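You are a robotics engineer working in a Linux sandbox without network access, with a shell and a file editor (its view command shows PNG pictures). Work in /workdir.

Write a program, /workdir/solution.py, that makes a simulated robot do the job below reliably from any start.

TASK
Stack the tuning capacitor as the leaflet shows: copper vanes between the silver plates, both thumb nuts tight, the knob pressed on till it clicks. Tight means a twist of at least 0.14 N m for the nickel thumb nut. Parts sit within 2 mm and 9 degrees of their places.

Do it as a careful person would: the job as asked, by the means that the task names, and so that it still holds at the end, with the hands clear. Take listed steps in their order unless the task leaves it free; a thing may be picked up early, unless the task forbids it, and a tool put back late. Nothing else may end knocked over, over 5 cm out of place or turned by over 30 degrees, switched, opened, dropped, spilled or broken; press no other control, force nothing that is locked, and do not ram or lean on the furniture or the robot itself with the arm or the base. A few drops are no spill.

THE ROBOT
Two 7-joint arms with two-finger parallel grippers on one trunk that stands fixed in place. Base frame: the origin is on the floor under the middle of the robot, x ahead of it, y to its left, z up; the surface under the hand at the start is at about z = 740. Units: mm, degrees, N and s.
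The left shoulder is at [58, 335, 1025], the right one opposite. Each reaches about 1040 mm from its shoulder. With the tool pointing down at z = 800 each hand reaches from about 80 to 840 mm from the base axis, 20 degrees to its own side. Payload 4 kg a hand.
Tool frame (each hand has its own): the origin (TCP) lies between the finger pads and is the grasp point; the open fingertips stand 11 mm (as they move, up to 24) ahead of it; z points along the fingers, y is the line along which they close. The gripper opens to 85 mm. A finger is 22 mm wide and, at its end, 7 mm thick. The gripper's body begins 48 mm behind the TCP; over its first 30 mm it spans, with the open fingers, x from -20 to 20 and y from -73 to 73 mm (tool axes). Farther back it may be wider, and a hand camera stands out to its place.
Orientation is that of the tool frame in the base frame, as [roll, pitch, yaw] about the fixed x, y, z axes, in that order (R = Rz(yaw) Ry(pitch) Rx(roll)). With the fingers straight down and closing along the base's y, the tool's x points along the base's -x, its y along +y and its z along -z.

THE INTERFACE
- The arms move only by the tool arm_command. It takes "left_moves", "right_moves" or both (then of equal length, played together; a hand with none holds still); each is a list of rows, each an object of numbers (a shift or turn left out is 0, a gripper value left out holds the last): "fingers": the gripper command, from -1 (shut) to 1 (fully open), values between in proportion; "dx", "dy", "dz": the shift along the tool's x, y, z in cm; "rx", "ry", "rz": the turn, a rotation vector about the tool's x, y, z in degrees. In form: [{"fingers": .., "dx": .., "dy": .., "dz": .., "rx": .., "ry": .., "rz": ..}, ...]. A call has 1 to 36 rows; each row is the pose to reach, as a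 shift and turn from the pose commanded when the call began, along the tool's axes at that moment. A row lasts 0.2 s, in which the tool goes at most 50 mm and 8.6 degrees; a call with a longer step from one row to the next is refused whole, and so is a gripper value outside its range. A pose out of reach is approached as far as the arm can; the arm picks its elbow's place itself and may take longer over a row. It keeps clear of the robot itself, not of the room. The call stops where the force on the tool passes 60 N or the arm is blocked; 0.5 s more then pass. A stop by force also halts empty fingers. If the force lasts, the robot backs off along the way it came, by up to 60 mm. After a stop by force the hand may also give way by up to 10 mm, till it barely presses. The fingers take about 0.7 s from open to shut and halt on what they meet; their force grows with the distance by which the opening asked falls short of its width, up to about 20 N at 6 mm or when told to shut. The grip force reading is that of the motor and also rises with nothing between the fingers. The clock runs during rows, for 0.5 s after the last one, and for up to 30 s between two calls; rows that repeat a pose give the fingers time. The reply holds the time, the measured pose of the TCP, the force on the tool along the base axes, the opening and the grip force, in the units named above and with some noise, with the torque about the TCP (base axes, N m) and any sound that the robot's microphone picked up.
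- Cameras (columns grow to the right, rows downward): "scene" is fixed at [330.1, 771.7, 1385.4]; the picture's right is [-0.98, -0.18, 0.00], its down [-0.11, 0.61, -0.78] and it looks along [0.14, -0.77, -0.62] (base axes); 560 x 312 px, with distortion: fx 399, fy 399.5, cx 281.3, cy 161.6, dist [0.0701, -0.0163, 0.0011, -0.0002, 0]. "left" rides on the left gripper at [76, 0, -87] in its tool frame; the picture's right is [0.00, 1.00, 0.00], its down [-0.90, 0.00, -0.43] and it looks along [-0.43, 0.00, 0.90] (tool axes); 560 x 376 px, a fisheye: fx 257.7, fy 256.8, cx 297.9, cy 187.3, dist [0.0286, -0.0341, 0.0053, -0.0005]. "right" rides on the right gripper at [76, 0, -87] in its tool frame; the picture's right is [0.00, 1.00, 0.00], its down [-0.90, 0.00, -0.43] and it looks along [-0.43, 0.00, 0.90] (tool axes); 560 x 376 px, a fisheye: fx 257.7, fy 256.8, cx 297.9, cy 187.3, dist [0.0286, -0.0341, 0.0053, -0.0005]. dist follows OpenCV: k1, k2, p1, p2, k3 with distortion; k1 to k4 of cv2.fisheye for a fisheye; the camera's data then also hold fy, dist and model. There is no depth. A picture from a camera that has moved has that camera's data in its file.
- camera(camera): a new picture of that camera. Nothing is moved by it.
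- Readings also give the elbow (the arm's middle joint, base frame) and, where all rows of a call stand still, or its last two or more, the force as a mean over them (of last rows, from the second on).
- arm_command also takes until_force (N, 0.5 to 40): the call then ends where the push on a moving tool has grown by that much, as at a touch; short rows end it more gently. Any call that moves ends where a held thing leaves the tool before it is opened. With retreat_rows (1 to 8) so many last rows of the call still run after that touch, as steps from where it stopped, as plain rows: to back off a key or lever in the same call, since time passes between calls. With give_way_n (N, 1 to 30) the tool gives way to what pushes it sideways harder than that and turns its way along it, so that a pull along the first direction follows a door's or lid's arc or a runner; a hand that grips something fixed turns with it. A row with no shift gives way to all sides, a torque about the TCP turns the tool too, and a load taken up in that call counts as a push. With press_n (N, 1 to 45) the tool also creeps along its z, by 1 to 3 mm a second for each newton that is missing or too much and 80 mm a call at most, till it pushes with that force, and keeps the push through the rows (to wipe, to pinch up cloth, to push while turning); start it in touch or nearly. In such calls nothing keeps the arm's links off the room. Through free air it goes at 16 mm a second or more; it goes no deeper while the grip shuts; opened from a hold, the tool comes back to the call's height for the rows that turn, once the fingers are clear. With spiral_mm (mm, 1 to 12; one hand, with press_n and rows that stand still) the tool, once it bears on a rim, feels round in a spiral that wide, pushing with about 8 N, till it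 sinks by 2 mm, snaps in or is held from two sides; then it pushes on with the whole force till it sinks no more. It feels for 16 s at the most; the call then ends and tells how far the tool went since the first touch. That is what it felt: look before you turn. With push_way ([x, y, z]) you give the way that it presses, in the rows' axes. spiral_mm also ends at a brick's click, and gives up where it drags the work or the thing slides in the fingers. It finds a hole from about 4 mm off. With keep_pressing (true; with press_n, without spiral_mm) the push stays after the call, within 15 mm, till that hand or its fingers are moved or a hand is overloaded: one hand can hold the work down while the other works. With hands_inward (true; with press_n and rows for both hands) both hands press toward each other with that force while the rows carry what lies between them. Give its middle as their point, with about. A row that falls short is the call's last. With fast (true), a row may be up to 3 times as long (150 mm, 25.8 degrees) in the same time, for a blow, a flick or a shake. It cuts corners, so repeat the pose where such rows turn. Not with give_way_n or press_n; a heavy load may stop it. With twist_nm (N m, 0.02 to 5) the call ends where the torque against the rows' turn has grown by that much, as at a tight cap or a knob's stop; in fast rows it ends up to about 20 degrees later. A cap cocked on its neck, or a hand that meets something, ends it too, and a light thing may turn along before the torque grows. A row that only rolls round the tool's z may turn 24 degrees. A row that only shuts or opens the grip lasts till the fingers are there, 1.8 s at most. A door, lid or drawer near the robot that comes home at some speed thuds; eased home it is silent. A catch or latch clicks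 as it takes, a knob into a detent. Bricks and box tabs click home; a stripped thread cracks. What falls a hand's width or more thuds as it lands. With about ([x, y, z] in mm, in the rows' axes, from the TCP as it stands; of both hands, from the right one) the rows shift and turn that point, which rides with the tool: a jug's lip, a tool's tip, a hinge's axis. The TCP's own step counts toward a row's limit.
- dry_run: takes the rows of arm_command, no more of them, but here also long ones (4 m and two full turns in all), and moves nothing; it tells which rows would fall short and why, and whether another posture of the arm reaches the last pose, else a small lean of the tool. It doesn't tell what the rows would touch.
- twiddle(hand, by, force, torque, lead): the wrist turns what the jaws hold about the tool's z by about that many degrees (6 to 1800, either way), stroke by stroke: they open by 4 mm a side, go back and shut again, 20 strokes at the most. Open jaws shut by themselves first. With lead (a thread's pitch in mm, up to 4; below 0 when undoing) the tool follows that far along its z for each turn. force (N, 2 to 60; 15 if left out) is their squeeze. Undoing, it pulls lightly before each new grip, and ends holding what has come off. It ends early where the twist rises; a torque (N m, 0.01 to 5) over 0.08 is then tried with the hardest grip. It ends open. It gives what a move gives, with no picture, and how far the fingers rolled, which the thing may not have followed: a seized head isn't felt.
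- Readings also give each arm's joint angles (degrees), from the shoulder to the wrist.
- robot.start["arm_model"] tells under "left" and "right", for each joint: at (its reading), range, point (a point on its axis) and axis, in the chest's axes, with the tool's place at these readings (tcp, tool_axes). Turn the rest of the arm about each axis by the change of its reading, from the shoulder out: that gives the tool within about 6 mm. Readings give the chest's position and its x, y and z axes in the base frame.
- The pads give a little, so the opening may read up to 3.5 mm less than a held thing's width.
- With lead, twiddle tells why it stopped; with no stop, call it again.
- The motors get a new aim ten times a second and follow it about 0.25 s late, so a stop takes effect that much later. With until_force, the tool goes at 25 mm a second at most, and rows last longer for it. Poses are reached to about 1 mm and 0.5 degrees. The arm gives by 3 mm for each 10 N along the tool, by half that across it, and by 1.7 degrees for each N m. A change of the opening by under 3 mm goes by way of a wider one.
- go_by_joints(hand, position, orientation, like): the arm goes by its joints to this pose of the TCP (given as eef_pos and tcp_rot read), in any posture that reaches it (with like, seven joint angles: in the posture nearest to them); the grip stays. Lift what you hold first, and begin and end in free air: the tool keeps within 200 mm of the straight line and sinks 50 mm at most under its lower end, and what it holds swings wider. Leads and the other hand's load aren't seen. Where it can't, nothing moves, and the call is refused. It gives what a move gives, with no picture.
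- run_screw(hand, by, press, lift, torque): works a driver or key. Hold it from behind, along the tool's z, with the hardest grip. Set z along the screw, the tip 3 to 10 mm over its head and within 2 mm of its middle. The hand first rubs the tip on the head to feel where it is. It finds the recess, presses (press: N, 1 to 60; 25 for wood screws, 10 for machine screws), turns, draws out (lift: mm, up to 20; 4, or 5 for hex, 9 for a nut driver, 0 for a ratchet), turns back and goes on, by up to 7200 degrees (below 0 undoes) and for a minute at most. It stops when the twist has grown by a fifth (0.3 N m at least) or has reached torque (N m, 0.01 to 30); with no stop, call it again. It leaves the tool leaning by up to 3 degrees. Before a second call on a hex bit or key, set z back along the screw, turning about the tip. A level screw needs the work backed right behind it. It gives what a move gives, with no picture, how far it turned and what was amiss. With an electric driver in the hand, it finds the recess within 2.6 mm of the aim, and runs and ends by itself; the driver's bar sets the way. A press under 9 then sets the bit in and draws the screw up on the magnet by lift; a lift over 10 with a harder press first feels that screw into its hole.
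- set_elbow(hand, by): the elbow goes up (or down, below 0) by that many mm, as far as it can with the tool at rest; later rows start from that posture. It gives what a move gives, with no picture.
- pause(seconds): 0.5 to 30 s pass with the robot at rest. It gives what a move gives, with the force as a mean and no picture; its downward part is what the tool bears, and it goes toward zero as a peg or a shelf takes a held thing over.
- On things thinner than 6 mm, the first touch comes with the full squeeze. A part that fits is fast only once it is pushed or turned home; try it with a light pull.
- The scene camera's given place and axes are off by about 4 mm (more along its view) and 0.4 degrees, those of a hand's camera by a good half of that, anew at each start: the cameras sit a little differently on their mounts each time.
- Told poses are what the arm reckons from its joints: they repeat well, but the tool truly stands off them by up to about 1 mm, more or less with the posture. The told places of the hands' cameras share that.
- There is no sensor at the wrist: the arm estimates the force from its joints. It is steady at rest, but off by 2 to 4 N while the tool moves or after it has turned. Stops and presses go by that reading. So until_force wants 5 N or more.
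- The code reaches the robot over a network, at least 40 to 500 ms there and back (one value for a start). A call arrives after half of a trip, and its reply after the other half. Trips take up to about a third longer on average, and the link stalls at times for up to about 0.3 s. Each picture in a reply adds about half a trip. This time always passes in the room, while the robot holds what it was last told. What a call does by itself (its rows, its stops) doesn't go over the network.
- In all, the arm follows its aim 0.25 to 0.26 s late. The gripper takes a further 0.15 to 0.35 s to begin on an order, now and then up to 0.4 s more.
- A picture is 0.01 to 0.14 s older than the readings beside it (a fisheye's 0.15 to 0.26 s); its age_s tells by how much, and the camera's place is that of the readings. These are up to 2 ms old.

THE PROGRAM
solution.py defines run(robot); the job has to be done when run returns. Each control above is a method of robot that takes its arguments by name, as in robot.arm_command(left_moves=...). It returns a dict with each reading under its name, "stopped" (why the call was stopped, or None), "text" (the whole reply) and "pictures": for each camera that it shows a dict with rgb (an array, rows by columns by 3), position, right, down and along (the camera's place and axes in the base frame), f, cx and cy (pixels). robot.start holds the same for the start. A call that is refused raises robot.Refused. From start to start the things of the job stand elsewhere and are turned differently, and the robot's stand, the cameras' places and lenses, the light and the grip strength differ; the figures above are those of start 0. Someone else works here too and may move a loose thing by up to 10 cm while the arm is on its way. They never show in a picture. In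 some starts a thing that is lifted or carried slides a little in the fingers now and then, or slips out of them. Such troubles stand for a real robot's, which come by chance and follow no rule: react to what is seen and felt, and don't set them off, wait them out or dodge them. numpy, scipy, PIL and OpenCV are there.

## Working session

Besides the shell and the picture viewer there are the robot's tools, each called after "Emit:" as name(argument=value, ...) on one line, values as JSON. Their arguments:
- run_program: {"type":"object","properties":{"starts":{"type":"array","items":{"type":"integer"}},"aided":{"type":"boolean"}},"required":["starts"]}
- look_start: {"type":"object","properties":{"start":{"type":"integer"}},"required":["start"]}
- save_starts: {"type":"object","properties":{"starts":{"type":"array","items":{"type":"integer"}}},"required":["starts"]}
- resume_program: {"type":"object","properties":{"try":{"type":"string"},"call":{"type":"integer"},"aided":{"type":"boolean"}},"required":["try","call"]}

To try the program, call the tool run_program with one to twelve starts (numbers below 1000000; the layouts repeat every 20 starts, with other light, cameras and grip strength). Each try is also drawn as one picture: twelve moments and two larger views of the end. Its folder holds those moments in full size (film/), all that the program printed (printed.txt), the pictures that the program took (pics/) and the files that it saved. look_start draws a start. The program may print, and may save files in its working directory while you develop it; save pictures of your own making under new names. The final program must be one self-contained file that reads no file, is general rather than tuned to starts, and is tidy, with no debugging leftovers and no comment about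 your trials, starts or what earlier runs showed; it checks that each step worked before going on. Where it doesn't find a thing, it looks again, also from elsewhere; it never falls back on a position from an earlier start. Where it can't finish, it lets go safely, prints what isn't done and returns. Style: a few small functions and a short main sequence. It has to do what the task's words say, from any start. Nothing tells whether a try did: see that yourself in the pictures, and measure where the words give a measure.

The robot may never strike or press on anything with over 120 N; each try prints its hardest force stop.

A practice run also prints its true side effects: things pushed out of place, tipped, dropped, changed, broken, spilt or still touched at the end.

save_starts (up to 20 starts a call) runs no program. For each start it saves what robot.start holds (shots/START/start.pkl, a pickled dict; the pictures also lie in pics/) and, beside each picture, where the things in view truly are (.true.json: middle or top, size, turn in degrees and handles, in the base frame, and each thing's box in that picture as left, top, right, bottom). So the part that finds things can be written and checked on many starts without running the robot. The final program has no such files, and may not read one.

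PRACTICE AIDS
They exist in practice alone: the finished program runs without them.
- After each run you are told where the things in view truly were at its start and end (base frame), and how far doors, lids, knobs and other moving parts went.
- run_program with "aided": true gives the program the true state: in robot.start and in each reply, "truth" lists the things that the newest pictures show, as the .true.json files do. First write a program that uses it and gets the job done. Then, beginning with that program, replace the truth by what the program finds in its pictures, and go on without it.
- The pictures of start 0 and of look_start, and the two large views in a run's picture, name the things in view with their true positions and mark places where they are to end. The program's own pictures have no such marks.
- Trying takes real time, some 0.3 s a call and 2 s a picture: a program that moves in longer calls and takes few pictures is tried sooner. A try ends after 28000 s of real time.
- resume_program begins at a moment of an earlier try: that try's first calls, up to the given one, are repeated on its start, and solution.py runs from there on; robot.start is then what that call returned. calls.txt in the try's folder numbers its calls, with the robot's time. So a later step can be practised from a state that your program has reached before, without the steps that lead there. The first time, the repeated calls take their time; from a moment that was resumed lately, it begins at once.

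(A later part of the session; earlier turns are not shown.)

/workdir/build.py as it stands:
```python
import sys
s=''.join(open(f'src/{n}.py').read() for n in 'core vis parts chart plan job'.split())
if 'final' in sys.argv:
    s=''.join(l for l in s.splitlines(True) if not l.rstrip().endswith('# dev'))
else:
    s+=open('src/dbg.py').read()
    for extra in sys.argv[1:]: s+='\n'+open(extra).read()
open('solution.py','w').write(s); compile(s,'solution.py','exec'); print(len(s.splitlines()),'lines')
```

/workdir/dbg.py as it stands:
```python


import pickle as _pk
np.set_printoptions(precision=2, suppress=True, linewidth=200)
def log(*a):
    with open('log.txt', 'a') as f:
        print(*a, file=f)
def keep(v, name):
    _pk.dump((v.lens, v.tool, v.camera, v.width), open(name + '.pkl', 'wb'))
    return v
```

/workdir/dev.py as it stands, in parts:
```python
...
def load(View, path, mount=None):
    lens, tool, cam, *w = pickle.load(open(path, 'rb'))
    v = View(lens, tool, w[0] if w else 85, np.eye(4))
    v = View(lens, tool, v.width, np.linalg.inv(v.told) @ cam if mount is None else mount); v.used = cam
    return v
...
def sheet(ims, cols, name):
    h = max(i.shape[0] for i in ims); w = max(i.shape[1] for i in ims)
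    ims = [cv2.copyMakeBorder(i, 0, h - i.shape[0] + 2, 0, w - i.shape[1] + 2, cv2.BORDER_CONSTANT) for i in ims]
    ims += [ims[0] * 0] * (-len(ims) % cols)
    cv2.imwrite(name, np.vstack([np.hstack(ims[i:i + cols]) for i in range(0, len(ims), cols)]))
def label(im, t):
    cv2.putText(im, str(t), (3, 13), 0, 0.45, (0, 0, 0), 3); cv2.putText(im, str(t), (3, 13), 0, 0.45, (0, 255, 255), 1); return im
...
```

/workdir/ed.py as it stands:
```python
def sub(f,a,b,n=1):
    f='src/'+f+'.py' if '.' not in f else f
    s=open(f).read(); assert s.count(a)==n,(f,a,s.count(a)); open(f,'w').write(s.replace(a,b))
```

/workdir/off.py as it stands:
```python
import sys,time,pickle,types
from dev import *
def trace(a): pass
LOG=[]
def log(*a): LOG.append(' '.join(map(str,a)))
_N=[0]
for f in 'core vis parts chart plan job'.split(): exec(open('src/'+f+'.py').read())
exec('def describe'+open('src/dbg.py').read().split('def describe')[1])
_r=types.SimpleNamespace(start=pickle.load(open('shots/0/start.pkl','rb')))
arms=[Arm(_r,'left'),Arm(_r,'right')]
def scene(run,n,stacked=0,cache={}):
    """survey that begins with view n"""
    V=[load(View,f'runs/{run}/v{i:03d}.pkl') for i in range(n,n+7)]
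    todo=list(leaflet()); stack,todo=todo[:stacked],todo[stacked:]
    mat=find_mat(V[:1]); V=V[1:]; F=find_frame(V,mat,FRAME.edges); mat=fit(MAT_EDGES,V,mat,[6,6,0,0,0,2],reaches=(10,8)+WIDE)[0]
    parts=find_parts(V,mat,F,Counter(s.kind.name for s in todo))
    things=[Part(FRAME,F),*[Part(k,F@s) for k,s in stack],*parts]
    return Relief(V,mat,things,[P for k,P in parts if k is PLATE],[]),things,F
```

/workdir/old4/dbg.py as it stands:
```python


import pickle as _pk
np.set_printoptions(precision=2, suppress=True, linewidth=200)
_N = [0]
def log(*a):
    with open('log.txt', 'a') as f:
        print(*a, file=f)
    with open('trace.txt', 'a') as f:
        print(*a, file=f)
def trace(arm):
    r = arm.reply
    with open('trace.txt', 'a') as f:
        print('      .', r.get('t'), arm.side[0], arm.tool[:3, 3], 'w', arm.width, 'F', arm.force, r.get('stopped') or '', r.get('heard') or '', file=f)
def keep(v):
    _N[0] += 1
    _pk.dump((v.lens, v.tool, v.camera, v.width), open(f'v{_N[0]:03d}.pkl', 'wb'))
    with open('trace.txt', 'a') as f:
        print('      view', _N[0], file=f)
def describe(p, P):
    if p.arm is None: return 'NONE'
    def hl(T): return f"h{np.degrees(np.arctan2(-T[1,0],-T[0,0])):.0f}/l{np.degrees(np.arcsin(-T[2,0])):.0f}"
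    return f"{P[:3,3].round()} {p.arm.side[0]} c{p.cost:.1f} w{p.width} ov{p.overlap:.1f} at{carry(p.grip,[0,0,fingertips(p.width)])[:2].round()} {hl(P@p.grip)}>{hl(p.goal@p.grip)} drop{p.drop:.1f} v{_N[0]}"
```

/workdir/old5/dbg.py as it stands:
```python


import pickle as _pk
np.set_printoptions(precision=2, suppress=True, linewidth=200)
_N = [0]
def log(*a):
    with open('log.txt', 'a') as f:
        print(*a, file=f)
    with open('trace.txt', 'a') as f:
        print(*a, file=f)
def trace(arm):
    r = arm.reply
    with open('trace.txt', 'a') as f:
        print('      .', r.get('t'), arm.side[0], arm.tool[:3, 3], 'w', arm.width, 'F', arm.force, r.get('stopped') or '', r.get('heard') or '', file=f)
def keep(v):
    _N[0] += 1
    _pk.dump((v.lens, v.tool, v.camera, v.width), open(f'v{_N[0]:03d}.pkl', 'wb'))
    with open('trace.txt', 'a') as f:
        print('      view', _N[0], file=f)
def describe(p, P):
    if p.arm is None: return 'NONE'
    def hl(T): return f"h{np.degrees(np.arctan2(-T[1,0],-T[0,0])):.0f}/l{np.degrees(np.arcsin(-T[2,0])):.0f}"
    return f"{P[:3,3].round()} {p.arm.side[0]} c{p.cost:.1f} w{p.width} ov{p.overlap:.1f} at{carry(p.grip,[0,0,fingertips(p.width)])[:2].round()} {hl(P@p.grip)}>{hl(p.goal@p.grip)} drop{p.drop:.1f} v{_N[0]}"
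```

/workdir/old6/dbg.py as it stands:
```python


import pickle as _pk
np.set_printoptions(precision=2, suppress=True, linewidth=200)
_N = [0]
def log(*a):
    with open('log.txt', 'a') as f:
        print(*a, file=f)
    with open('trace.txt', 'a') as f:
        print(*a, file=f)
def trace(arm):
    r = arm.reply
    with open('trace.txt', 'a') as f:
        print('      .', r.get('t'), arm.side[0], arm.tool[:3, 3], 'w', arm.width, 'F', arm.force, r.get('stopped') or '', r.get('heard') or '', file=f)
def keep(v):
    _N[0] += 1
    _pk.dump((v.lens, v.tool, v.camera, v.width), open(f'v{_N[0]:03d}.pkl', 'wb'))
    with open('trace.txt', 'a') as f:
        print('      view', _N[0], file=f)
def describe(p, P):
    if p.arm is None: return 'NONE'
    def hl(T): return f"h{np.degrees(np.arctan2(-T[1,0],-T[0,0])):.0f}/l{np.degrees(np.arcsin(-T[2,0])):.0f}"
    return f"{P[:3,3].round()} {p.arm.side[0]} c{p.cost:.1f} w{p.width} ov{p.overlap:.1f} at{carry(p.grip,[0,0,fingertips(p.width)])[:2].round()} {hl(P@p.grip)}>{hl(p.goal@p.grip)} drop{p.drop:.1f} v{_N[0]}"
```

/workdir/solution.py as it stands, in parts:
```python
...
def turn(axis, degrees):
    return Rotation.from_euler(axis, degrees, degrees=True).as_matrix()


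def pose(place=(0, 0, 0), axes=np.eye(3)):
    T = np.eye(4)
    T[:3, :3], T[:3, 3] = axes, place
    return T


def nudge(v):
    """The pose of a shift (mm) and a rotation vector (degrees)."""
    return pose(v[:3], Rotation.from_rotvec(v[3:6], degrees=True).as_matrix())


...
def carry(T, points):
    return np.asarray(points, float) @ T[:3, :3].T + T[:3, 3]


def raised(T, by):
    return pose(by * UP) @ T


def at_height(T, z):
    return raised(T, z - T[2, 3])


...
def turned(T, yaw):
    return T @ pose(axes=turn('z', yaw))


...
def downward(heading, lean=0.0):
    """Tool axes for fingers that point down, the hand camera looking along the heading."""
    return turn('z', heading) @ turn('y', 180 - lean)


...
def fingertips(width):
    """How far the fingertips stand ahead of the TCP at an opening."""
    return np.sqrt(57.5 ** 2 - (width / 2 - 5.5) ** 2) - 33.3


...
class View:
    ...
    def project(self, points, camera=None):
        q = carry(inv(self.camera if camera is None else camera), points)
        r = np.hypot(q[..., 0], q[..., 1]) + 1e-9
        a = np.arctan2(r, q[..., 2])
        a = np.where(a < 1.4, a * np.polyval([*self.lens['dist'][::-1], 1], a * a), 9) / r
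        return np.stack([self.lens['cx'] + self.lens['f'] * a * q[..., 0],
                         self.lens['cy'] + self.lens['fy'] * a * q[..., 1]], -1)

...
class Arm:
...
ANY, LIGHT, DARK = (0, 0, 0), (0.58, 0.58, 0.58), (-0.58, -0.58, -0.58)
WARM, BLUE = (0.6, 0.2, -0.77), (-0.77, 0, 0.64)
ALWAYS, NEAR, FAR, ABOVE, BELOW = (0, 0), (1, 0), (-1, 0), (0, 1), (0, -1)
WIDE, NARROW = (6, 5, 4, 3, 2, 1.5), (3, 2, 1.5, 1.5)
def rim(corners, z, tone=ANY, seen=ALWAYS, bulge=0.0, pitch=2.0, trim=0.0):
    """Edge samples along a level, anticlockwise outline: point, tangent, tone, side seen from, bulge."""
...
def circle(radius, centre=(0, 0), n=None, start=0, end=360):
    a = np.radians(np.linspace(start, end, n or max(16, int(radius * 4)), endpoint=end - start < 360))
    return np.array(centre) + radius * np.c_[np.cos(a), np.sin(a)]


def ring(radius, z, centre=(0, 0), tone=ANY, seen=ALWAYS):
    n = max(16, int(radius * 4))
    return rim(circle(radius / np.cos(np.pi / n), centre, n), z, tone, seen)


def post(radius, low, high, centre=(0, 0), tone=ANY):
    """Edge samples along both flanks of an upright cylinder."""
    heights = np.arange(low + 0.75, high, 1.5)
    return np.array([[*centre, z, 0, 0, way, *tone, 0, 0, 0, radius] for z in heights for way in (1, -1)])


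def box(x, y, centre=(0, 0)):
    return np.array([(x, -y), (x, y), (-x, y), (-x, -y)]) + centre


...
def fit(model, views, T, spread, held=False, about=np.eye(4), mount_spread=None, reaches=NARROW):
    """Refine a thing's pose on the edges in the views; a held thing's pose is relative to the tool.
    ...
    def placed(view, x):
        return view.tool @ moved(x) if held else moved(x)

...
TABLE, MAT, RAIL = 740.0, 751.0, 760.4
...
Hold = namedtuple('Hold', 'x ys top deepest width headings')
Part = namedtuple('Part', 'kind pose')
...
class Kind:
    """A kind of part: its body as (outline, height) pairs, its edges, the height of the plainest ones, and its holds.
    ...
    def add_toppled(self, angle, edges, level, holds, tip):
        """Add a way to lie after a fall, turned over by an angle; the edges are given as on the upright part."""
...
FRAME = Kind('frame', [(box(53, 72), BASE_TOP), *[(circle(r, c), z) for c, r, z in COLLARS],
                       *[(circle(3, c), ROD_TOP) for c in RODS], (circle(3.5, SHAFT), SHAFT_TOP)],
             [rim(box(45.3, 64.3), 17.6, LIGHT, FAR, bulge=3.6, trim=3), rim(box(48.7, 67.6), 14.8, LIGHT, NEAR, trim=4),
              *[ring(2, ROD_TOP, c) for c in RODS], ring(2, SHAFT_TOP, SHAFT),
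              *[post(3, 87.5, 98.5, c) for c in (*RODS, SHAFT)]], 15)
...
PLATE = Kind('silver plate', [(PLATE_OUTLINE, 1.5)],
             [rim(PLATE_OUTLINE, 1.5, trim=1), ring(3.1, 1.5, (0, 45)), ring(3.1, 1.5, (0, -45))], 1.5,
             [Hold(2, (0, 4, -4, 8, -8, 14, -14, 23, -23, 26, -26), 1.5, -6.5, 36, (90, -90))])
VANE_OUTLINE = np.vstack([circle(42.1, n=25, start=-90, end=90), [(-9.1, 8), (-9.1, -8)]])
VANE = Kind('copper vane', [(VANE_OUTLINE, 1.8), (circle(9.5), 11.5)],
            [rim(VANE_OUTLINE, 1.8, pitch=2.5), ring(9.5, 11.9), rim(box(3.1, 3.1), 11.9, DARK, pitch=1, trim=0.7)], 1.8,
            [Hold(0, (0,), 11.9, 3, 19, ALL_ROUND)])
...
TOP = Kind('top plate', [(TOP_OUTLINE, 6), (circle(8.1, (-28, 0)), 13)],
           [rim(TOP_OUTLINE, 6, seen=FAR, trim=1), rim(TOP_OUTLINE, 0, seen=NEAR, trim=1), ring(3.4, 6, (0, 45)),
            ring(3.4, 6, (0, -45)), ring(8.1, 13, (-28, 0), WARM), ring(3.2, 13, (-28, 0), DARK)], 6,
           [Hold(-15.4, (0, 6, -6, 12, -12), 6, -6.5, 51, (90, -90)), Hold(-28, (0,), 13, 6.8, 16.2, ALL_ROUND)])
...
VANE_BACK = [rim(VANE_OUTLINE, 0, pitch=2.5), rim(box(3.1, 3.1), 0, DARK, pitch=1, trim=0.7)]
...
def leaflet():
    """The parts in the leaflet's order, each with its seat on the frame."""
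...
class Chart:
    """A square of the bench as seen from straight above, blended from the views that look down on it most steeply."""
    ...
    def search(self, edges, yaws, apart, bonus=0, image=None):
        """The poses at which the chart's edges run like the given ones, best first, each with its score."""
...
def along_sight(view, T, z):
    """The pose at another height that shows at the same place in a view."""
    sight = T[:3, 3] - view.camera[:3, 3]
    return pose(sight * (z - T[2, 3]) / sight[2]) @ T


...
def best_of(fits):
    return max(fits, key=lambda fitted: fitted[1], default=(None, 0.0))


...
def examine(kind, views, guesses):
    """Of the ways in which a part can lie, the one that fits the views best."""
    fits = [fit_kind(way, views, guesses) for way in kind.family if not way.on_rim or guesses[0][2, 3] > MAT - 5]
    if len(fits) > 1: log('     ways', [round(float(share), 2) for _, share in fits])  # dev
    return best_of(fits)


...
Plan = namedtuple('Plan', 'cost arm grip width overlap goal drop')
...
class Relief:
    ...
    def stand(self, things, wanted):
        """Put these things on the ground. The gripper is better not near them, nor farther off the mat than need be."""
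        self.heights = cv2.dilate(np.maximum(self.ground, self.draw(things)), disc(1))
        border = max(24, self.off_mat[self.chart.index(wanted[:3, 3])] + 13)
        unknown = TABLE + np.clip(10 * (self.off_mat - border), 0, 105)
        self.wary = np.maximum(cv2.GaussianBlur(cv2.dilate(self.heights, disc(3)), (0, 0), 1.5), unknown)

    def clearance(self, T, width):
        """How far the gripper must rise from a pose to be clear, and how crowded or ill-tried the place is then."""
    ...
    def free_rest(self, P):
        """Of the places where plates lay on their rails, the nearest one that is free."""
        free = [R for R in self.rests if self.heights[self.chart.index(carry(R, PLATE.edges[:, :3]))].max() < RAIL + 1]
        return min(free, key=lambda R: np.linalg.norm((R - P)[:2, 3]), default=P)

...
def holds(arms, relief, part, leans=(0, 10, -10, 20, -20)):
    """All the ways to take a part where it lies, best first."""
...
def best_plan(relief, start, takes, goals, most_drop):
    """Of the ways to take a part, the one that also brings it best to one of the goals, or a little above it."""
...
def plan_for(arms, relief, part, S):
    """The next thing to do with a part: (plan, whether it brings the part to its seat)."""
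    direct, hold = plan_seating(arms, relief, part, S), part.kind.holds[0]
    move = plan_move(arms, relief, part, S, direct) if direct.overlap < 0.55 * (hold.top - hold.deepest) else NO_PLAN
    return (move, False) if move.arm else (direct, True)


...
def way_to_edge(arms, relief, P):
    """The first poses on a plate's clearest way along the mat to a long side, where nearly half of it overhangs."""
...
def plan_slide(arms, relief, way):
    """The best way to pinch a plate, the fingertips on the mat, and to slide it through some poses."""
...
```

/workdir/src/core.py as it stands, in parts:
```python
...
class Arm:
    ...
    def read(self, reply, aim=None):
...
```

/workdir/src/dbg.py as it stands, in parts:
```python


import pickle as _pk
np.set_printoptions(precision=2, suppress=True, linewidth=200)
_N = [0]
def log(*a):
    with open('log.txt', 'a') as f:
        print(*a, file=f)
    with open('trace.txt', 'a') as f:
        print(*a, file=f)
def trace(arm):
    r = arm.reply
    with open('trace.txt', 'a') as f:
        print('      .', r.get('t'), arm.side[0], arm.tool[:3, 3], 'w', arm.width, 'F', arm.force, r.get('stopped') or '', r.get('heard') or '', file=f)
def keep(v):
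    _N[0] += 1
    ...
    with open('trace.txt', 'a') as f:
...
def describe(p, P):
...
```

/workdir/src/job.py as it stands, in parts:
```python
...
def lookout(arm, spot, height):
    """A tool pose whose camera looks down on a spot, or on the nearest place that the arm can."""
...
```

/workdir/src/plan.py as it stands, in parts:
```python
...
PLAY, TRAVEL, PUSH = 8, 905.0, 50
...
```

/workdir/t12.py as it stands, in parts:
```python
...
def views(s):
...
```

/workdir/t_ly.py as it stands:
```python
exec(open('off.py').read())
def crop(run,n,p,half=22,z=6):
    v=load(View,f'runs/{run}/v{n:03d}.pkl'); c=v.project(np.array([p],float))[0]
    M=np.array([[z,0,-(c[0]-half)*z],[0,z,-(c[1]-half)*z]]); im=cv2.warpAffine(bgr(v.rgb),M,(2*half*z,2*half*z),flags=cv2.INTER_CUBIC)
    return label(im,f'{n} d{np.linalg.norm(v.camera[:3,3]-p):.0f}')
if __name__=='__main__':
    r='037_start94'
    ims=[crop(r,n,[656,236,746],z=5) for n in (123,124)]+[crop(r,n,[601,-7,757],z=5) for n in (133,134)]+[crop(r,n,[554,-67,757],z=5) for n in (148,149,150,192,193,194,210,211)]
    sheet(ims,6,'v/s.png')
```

```bash
cd /workdir; grep -n "found spacer\|STEP" runs/038_start82/log.txt | cut -c1-110; cat > t1.py <<'E'
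exec(open('t_ly.py').read().split("if __name__")[0])
r='038_start82'
ims=[label(bgr(load(View,f'runs/{r}/v{n:03d}.pkl').rgb),str(n)) for n in (17,18,19,21)]
sheet(ims,2,'v/s.png')
E
python t1.py
```

```text
21:  found spacer 0 0 False [467.12 182.54 751.     0.     0.     0.  ] 1.53 0.96
22:  found spacer 0 0 False [578.25 -10.58 751.     0.     0.     0.  ] 1.42 0.91
23:  found spacer 0 0 False [239.69 -72.25 740.     0.     0.     0.  ] 1.41 0.79
24:  found spacer 0 0 False [546.18 -23.78 751.     0.     0.     0.  ] 1.28 0.88
25:  found spacer 0 0 False [272.72 204.42 751.     0.     0.     0.  ] 1.2 0.87
26:  found spacer 0 0 False [526.51 -54.06 751.     0.     0.     0.  ] 1.19 0.84
28:  found spacer 0 0 True [258.82 273.47 740.     0.     0.    19.94] 1.14 1.0
30:  found spacer 0 0 True [235.01 319.43 740.     0.     0.    59.63] 1.04 0.96
31:STEP 0 spacer 0 79.0
45:STEP 0 spacer 1 170.9
65:  found spacer 0 0 False [467.37 182.58 751.     0.     0.     0.  ] 1.53 0.95
66:  found spacer 0 0 False [578.35 -10.34 751.     0.     0.     0.  ] 1.43 0.83
67:  found spacer 0 0 False [240.01 -71.88 740.     0.     0.     0.  ] 1.4 0.83
68:  found spacer 0 0 False [526.16 -53.48 751.     0.     0.     0.  ] 1.26 0.86
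69:  found spacer 0 0 False [546.43 -23.58 751.     0.     0.     0.  ] 1.15 0.85
71:  found spacer 0 0 True [235.07 319.23 740.     0.     0.    60.24] 1.08 0.95
72:  found spacer 0 0 False [272.62 204.4  751.     0.     0.     0.  ] 1.04 0.93
74:  found spacer 0 0 True [294.25  85.53 751.     0.     0.   165.57] 0.88 0.99
77:STEP 1 spacer 0 219.4
```

View /workdir/v/s.png

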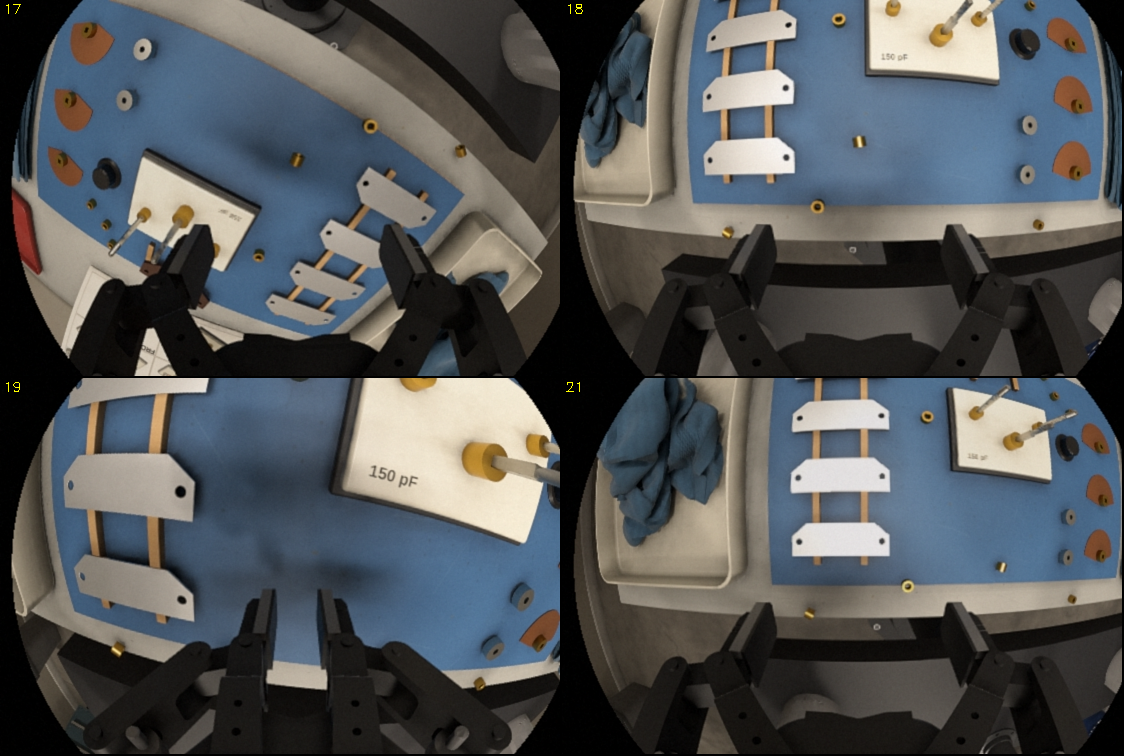

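```bash
cd /workdir; python build.py final; python - <<'E'
import ast,re,collections
s=open('solution.py').read(); t=ast.parse(s)
names=collections.Counter(re.findall(r'[A-Za-z_]\w*',s))
defs=set()
for n in ast.walk(t):
    if isinstance(n,(ast.FunctionDef,ast.ClassDef)): defs.add(n.name)
    if isinstance(n,ast.Name) and isinstance(n.ctx,ast.Store): defs.add(n.id)
    if isinstance(n,ast.Attribute) and isinstance(n.ctx,ast.Store): defs.add(n.attr)
    if isinstance(n,ast.alias): defs.add(n.asname or n.name)
    if isinstance(n,ast.arg): defs.add(n.arg)
print('once:',[d for d in defs if names[d]<2])
for f in ast.walk(t):
    if isinstance(f,ast.FunctionDef):
        st={n.id for n in ast.walk(f) if isinstance(n,ast.Name) and isinstance(n.ctx,ast.Store)}|{a.arg for a in f.args.args}
        ld={n.id for n in ast.walk(f) if isinstance(n,ast.Name) and isinstance(n.ctx,ast.Load)}
        if st-ld-{'_','self'}: print(f.name,'unused',st-ld)
        if f.end_lineno-f.lineno>24: print(f.name,'len',f.end_lineno-f.lineno+1)
L=s.split('\n'); print(sum(len(l)>120 for l in L), sum(len(l)>130 for l in L))
for i,l in enumerate(L):
    if len(l)>120: print(i+1,len(l),l.strip()[:60])
E
```

```text
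1334 lines
once: []
find_edges len 31
fit len 42
pick len 29
thread len 27
29 6
89 126 (14, (y, y + 27), (z - 46, z - 37)), (14, (y, y + 31), (z - 
185 122 rows = [dict(zip(('dx', 'dy', 'dz', 'rx', 'ry', 'rz'), (s * 
222 124 rows += [[*(a + t * (trim + (length - 2 * trim) * (i + 0.5) 
298 128 return np.concatenate([np.sum(normal * (view.project(carry(p
370 121 [rim(box(45.3, 64.3), 17.6, LIGHT, FAR, bulge=3.6, trim=3), 
381 121 [rim(VANE_OUTLINE, 1.8, pitch=2.5), ring(9.5, 11.9), rim(box
395 133 [Hold(0, (0,), 6.5, 1, 13, (0, 180)), Hold(0, (0,), 11, 1, 1
397 123 NUT = Kind('thumb nut', [(circle(11.5), 13.5)], [ring(10.95,
404 127 [Hold(x, (y * side,), top, 0.6, 52.5, (across * side - 90, a
408 137 ring(3.4, 0, (0, 45)), ring(3.4, 0, (0, -45)), ring(8.1, -4,
412 124 NUT.add_toppled(90, [ring(10.95, 13.5, seen=NEAR), ring(10.9
477 127 here = sum(cv2.filter2D(f(grain).astype(np.float32), -1, f(k
541 142 rough = [fit(kind.edges, views, turned(guesses[-1], yaw), [5
577 131 guesses = Chart(views, mat[:2, 3], 360, MAT + FRAME.level, 2
586 123 chart = Chart(views, mat[:2, 3], 380, MAT + kind.level + 9 *
590 123 return islice(chart.search(kind.edges, [0] if kind.round els
603 131 on_rails, on_mat, on_table = (raised(along_sight(near[0], T,
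605 129 part, share = examine(kind, near, [on_table] if off > 2.5 el
708 126 for y, aside, heading in product(hold.ys, (0, 5, -5, 8, -8) 
709 127 grip = pose([hold.x, y, hold.deepest + 11 * abs(dip)], turn(
717 127 for arm, extra in zip(arms, strains) if extra < np.inf and o
759 132 best = min(best, best_plan(relief, part.pose, [take], [spot 
769 121 return best_plan(relief, P, takes, [turned(relief.free_rest(
771 127 shifted = ([turned(relief.free_rest(P) @ pose([0, y, 0]), ya
781 123 spots = [Q for Q in spots[::12 if kind.round else 1] if best
861 126 grip = pose([2, y, 0.6 + 11 * abs(np.sin(np.radians(lean)))]
864 126 cost += sum(relief.clearance(way[0] @ grip, 36)) + 0.2 * np.
999 126 F, share = best_of([(F, share)] + [fit(FRAME.edges, views, T
1153 130 slid, better = best_of(fit(kind.edges, views[-1:], H @ pose(
```

```bash
cd /workdir; rm -rf old7; cp -r src old7; python - <<'E'
from ed import sub
sub('core',"""            (14, (y, y + 27), (z - 46, z - 37)), (14, (y, y + 31), (z - 56, z - 45)), (20, (y, y / 2 + 49), (z - 72, z - 52))]""",
"""            (14, (y, y + 27), (z - 46, z - 37)), (14, (y, y + 31), (z - 56, z - 45)),
            (20, (y, y / 2 + 49), (z - 72, z - 52))]""")
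sub('core',"""        shares = [(i + 1) / n for i in range(n)] + [1] * rest
        rows = [dict(zip(('dx', 'dy', 'dz', 'rx', 'ry', 'rz'), (s * v / [10, 10, 10, 1, 1, 1]).tolist())) for s in shares]
""","""        steps = np.outer([(i + 1) / n for i in range(n)] + [1] * rest, v) / [10, 10, 10, 1, 1, 1]
        rows = [dict(zip(('dx', 'dy', 'dz', 'rx', 'ry', 'rz'), row)) for row in steps.tolist()]
""")
sub('vis',"""        rows += [[*(a + t * (trim + (length - 2 * trim) * (i + 0.5) / n)), z, *t, 0, *tone, *side, bulge] for i in range(n)]
""","""        points = [a + t * (trim + (length - 2 * trim) * (i + 0.5) / n) for i in range(n)]
        rows += [[*point, z, *t, 0, *tone, *side, bulge] for point in points]
""")
sub('vis',"""        return np.concatenate([np.sum(normal * (view.project(carry(placed(view, x), points), camera @ nudge(x[6:])) - found), 1)
                               for view, camera, (points, normal, found, *_) in zip(views, cameras, edges)])
""","""        return np.concatenate([
            np.sum(normal * (view.project(carry(placed(view, x), points), camera @ nudge(x[6:])) - found), 1)
            for view, camera, (points, normal, found, _) in zip(views, cameras, edges)])
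""")
sub('vis',"np.zeros((0, 2)), np.zeros(0), ok\n","np.zeros((0, 2)), np.zeros(0)\n")
sub('vis',"[:, None] * normal, contrast, ok\n","[:, None] * normal, contrast\n")
sub('parts',"""             [rim(box(45.3, 64.3), 17.6, LIGHT, FAR, bulge=3.6, trim=3), rim(box(48.7, 67.6), 14.8, LIGHT, NEAR, trim=4),
""","""             [rim(box(45.3, 64.3), 17.6, LIGHT, FAR, bulge=3.6, trim=3),
              rim(box(48.7, 67.6), 14.8, LIGHT, NEAR, trim=4),
""")
sub('parts',"""            [rim(VANE_OUTLINE, 1.8, pitch=2.5), ring(9.5, 11.9), rim(box(3.1, 3.1), 11.9, DARK, pitch=1, trim=0.7)], 1.8,
            [Hold""","""            [rim(VANE_OUTLINE, 1.8, pitch=2.5), ring(9.5, 11.9), rim(box(3.1, 3.1), 11.9, DARK, pitch=1, trim=0.7)],
            1.8, [Hold""")
sub('parts',"""             [Hold(0, (0,), 6.5, 1, 13, (0, 180)), Hold(0, (0,), 11, 1, 11, (90, -90)), Hold(0, (0,), 4.5, 1, 14, range(0, 360, 5))],
             tip=56)
NUT = Kind('thumb nut', [(circle(11.5), 13.5)], [ring(10.95, 13.5), ring(3.03, 13.5, tone=DARK), ring(10.7, 0, seen=NEAR)],
           13.5, [Hold""","""             [Hold(0, (0,), 6.5, 1, 13, (0, 180)), Hold(0, (0,), 11, 1, 11, (90, -90)),
              Hold(0, (0,), 4.5, 1, 14, range(0, 360, 5))], tip=56)
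NUT = Kind('thumb nut', [(circle(11.5), 13.5)],
           [ring(10.95, 13.5), ring(3.03, 13.5, tone=DARK), ring(10.7, 0, seen=NEAR)], 13.5,
           [Hold""")
sub('parts',"""SLANTING = VANE.add_toppled(163, VANE_BACK, 9,
                            [Hold(x, (y * side,), top, 0.6, 52.5, (across * side - 90, across * side + 90)) for side in (1, -1)
                             for x, y, top, across in ((9.7, 14.8, 3.4, 30), (15, 4.1, 3, 15))], 75)
""","""SLANTING = VANE.add_toppled(163, VANE_BACK, 9, [
    Hold(x, (y * side,), top, 0.6, 52.5, (across * side - 90, across * side + 90))
    for side in (1, -1) for x, y, top, across in ((9.7, 14.8, 3.4, 30), (15, 4.1, 3, 15))], 75)
""")
sub('parts',"""                      ring(3.4, 0, (0, 45)), ring(3.4, 0, (0, -45)), ring(8.1, -4, (-28, 0), WARM), ring(3.7, -3.5, (-28, 0), DARK)], 10,
""","""                      ring(3.4, 0, (0, 45)), ring(3.4, 0, (0, -45)),
                      ring(8.1, -4, (-28, 0), WARM), ring(3.7, -3.5, (-28, 0), DARK)], 10,
""")
sub('parts',"""post(10.95, 4.5, 13.5), ring(7, 0, seen=NEAR),
                     ring(10.95, 13.5, seen=ABOVE), ring(3.1, 13.5, seen=ABOVE), ring(3.1, 0, seen=BELOW)], 17,
""","""post(10.95, 4.5, 13.5),
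                     ring(7, 0, seen=NEAR), ring(10.95, 13.5, seen=ABOVE), ring(3.1, 13.5, seen=ABOVE),
                     ring(3.1, 0, seen=BELOW)], 17,
""")
sub('chart',"""            here = sum(cv2.filter2D(f(grain).astype(np.float32), -1, f(kernel).astype(np.float32)) for f in (np.real, np.imag))
""","""            here = sum(cv2.filter2D(np.float32(f(grain)), -1, np.float32(f(kernel))) for f in (np.real, np.imag))
""")
sub('chart',"""        rough = [fit(kind.edges, views, turned(guesses[-1], yaw), [5, 5, 0, 0, 0, 15], reaches=(10, 8, 6, 4, 2)) for yaw in range(0, 360, 30)]
""","""        rough = [fit(kind.edges, views, turned(guesses[-1], yaw), [5, 5, 0, 0, 0, 15], reaches=(10, 8, 6, 4, 2))
                 for yaw in range(0, 360, 30)]
""")
sub('chart',"""    guesses = Chart(views, mat[:2, 3], 360, MAT + FRAME.level, 2).search(FRAME.edges[FRAME.edges[:, 2] < 30], range(0, 180, 3), 40)
""","""    chart = Chart(views, mat[:2, 3], 360, MAT + FRAME.level, 2)
    guesses = chart.search(FRAME.edges[FRAME.edges[:, 2] < 30], range(0, 180, 3), 40)
""")
sub('chart',"""    chart = Chart(views, mat[:2, 3], 380, MAT + kind.level + 9 * (kind in (PLATE, TOP)), 1 if kind.radius < 15 else 2, mat)
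""","""    height = MAT + kind.level + 9 * (kind in (PLATE, TOP))
    chart = Chart(views, mat[:2, 3], 380, height, 1 if kind.radius < 15 else 2, mat)
""")
sub('chart',"""    return islice(chart.search(kind.edges, [0] if kind.round else range(0, 360, 4), max(10, 0.9 * kind.radius), bonus), 60)
""","""    yaws = [0] if kind.round else range(0, 360, 4)
    return islice(chart.search(kind.edges, yaws, max(10, 0.9 * kind.radius), bonus), 60)
""")
sub('chart',"""            on_rails, on_mat, on_table = (raised(along_sight(near[0], T, z + kind.level), -kind.level) for z in (RAIL, MAT, TABLE))
""","""            on_rails, on_mat, on_table = (raised(along_sight(near[0], T, z + kind.level), -kind.level)
                                          for z in (RAIL, MAT, TABLE))
""")
sub('chart',"""            part, share = examine(kind, near, [on_table] if off > 2.5 else [on_mat, on_rails][:1 + (kind in (PLATE, TOP, VANE))])
""","""            guesses = [on_table] if off > 2.5 else [on_mat, on_rails] if kind in (PLATE, TOP, VANE) else [on_mat]
            part, share = examine(kind, near, guesses)
""")
sub('plan',"""        dip = np.sin(np.radians(lean))
        for y, aside, heading in product(hold.ys, (0, 5, -5, 8, -8) if hold.width < 15 or lean > 25 else (0,), hold.headings):
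            grip = pose([hold.x, y, hold.deepest + 11 * abs(dip)], turn('z', heading)) @ pose([aside, 0, 0], downward(0, lean))
            grip = grip @ pose([0, 0, -fingertips(hold.width)])
""","""        dip, asides = np.sin(np.radians(lean)), (0, 5, -5, 8, -8) if hold.width < 15 or lean > 25 else (0,)
        for y, aside, heading in product(hold.ys, asides, hold.headings):
            grip = pose([hold.x, y, hold.deepest + 11 * abs(dip)], turn('z', heading))
            grip = grip @ pose([aside, 0, 0], downward(0, lean)) @ pose([0, 0, -fingertips(hold.width)])
""")
sub('plan',"""                          for arm, extra in zip(arms, strains) if extra < np.inf and overlap > 0.4 * (hold.top - hold.deepest)]
""","""                          for arm, extra in zip(arms, strains)
                          if extra < np.inf and overlap > 0.4 * (hold.top - hold.deepest)]
""")
sub('plan',"""            best = min(best, best_plan(relief, part.pose, [take], [spot @ tipped for spot in spots], 6), key=lambda plan: plan.cost)
""","""            best = cheapest(best, best_plan(relief, part.pose, [take], [spot @ tipped for spot in spots], 6))
""")
sub('plan',"""    return min(best, detour._replace(cost=detour.cost + 2.5), key=lambda plan: plan.cost)
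""","""    return cheapest(best, detour._replace(cost=detour.cost + 2.5))
""")
sub('plan',"""@lru_cache(None)
def gripper_points""","""def cheapest(*plans):
    return min(plans, key=lambda plan: plan.cost)


@lru_cache(None)
def gripper_points""")
sub('plan',"""        return best_plan(relief, P, takes, [turned(relief.free_rest(P), yaw) @ pose([-15, 0, 0]) for yaw in (0, 180)], 2)
""","""        on_rails = [turned(relief.free_rest(P), yaw) @ pose([-15, 0, 0]) for yaw in (0, 180)]
        return best_plan(relief, P, takes, on_rails, 2)
""")
sub('plan',"""        shifted = ([turned(relief.free_rest(P) @ pose([0, y, 0]), yaw) for y in (17, -17) for yaw in (0, 180)] if kind is PLATE
                   else [P @ pose([x, 0, 0]) for x in (14, -14)])
""","""        shifted = ([turned(relief.free_rest(P) @ pose([0, y, 0]), yaw) for y in (17, -17) for yaw in (0, 180)]
                   if kind is PLATE else [P @ pose([x, 0, 0]) for x in (14, -14)])
""")
sub('plan',"""        spots = [Q for Q in spots[::12 if kind.round else 1] if best.cost > 8 and holds(arms, relief, Part(kind, Q), [30])]
""","""        spots = [Q for Q in spots[::12 if kind.round else 1]
                 if best.cost > 8 and holds(arms, relief, Part(kind, Q), [30])]
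""")
sub('plan',"""        grip = pose([2, y, 0.6 + 11 * abs(np.sin(np.radians(lean)))], downward(heading, lean)) @ pose([0, 0, -fingertips(36)])
""","""        height = 0.6 + 11 * abs(np.sin(np.radians(lean)))
        grip = pose([2, y, height], downward(heading, lean)) @ pose([0, 0, -fingertips(36)])
""")
sub('plan',"""            cost += sum(relief.clearance(way[0] @ grip, 36)) + 0.2 * np.mean([relief.clearance(Q @ grip, 36)[0] for Q in way])
            best = Plan(cost, arm, grip, 36, 0, way[-1], 0) if cost < best.cost else best
""","""            rises, crowds = np.transpose([relief.clearance(Q @ grip, 36) for Q in way])
            best = cheapest(best, Plan(cost + rises[0] + crowds[0] + 0.2 * rises.mean(), arm, grip, 36, 0, way[-1], 0))
""")
sub('job',"""            F, share = best_of([(F, share)] + [fit(FRAME.edges, views, T, [3, 3, 1, 0, 0, 3], reaches=WIDE) for T in guesses])
""","""            others = [fit(FRAME.edges, views, T, [3, 3, 1, 0, 0, 3], reaches=WIDE) for T in guesses]
            F, share = best_of([(F, share), *others])
""")
sub('job',"""        slid, better = best_of(fit(kind.edges, views[-1:], H @ pose([0, 0, -down]), [0.4, 0.2, 2, 0.3, 8, 0 if kind.round else 1],
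                                   held=True, about=pads, reaches=WIDE) for down in (0, 2.5, 5))
""","""        swing = [0.4, 0.2, 2, 0.3, 8, 0 if kind.round else 1]
        slid, better = best_of(fit(kind.edges, views[-1:], H @ pose([0, 0, -down]), swing,
                                   held=True, about=pads, reaches=WIDE) for down in (0, 2.5, 5))
""")
E
python build.py final; awk 'length>120' solution.py | cut -c1-80; grep -n "find_edges" *.py src/*.py | grep -v "^solution" | head
cat > t_same.py <<'E'
import sys,re
src=open('off.py').read().replace("'src/'+f","sys.argv[1]+'/'+f")
exec(src)
for run,n in (('037_start94',1),('037_start82',1)):
    R,things,F=scene(run,n)
    h=0
    seats={}
    for k,s in leaflet(): seats.setdefault(k.name,s)
    for part in things[1:]:
        R.stand([t for t in things if t is not part],part.pose)
        p,final=plan_for(arms,R,part,F@seats[part.kind.name])
        print(part.kind.name,part.pose[:3,3].round(3),round(p.cost,4),final)
    P=at_height(things[1].pose,MAT)@pose([0,100,0]); way=way_to_edge(arms,R,P); p=plan_slide(arms,R,way); print(round(p.cost,5),p.grip.round(3).ravel())
E
(python t_same.py old7 > /tmp/a.txt 2>&1 & python t_same.py src > /tmp/b.txt 2>&1; wait); wc -l /tmp/a.txt /tmp/b.txt; diff /tmp/a.txt /tmp/b.txt | head; tail -3 /tmp/b.txt
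```

```text
1357 lines
dev.py:16:def overlay(v, model, T, find_edges, carry, zoom=3, margin=12, reach=1.5, size=None, centre=None):
dev.py:17:    pts, n, found, c, ok = find_edges(v, model, T, reach)
s4.py:8:    print(n,twist(G),round(sh,2),v.tool[:3,3]); ims.append(label(overlay(v,FRAME.edges,G,find_edges,carry,zoom=1.5,size=(320,280)),n))
shapefit.py:23:                pts,n,f,c,ok=find_edges(v,m,TT,reach)
t3.py:6:    ims=[overlay(VV[1][k],fn(**p),Ts[1],find_edges,carry,size=(130,130),zoom=2.5) for k in show]
t33.py:13:    ims+=[overlay(v,K.edges,Q,find_edges,carry,zoom=2.6 if K.radius>20 else 4,size=(100,100) if K.radius>20 else (65,65)) for v in V[:2]]
t41.py:5:ims=[overlay(v,part.kind.edges,part.pose,find_edges,carry,zoom=3,size=(130,110)) for v in nearest(V,part.pose)]
t44.py:17:                M=model([ring(r,z,(-28,0),tone)]); e=[find_edges(v,M,Q,2) for v in V]
t47.py:6:    ims.append(label(overlay(v,k.edges[::3],Q,find_edges,carry,zoom=4,size=(70,70)),f'{s:.2f} {np.linalg.norm(v.camera[:3,3]-P[:3,3]):.0f}'))
x3.py:11:        ims.append(label(overlay(v,SPACER.edges,Q,find_edges,carry,zoom=8,size=(40,40)),n))
  40 /tmp/a.txt
  40 /tmp/b.txt
  80 total
spacer [259.77 275.36 740.  ] 7.9637 False
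spacer [236.43 320.98 740.  ] 4.7514 False
0.25507 [-0.    1.   -0.    2.    0.98  0.    0.17 -3.96  0.17  0.   -0.98 24.99  0.    0.    0.    1.  ]
```

```bash
cd /workdir; cat > t1.py <<'E'
exec(open('off.py').read())
for arm in arms:
    print(arm.side)
    for x in (200,260,320,400,500,600,700,780):
        row=[]
        for y in (-300,-200,-100,0,100,200,300,400,480):
            T=lookout(arm,(x,y),TRAVEL)
            row.append('None' if T is None else '%4.0f'%np.linalg.norm(carry(T,[76,0,-87])[:2]-(x,y)))
        print(x,*row)
E
python t1.py
```

```text
left
200    0    0    0    0    0  101  170  241  273
260    0    0    0    0    0   56  131  179  230
320    0    0    0    0    0   11   71  126    0
400    0    0    0    0    0    0    0    0    0
500    0    0    0    0    0    0    0    0    0
600   61    0    0    0    0    0    0    0    0
700  110   35    0    0    0    0    0    0    0
780  167   99   33    0    0    0    0    0    0
right
200  179   88    0    0    0    0    0   44  149
260  143   60    0    0    0    0    0   60  161
320   89   18    0    0    0    0    0   54  150
400    0    0    0    0    0    0    0   81  179
500    0    0    0    0    0    0    0  105  190
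600    0    0    0    0    0    0   54  140  214
700    0    0    0    0    0   31  108  192  273
780    0    0    0    0   39   97  164  238  299
```

```bash
cd /workdir; python build.py
```

```text
1404 lines
```

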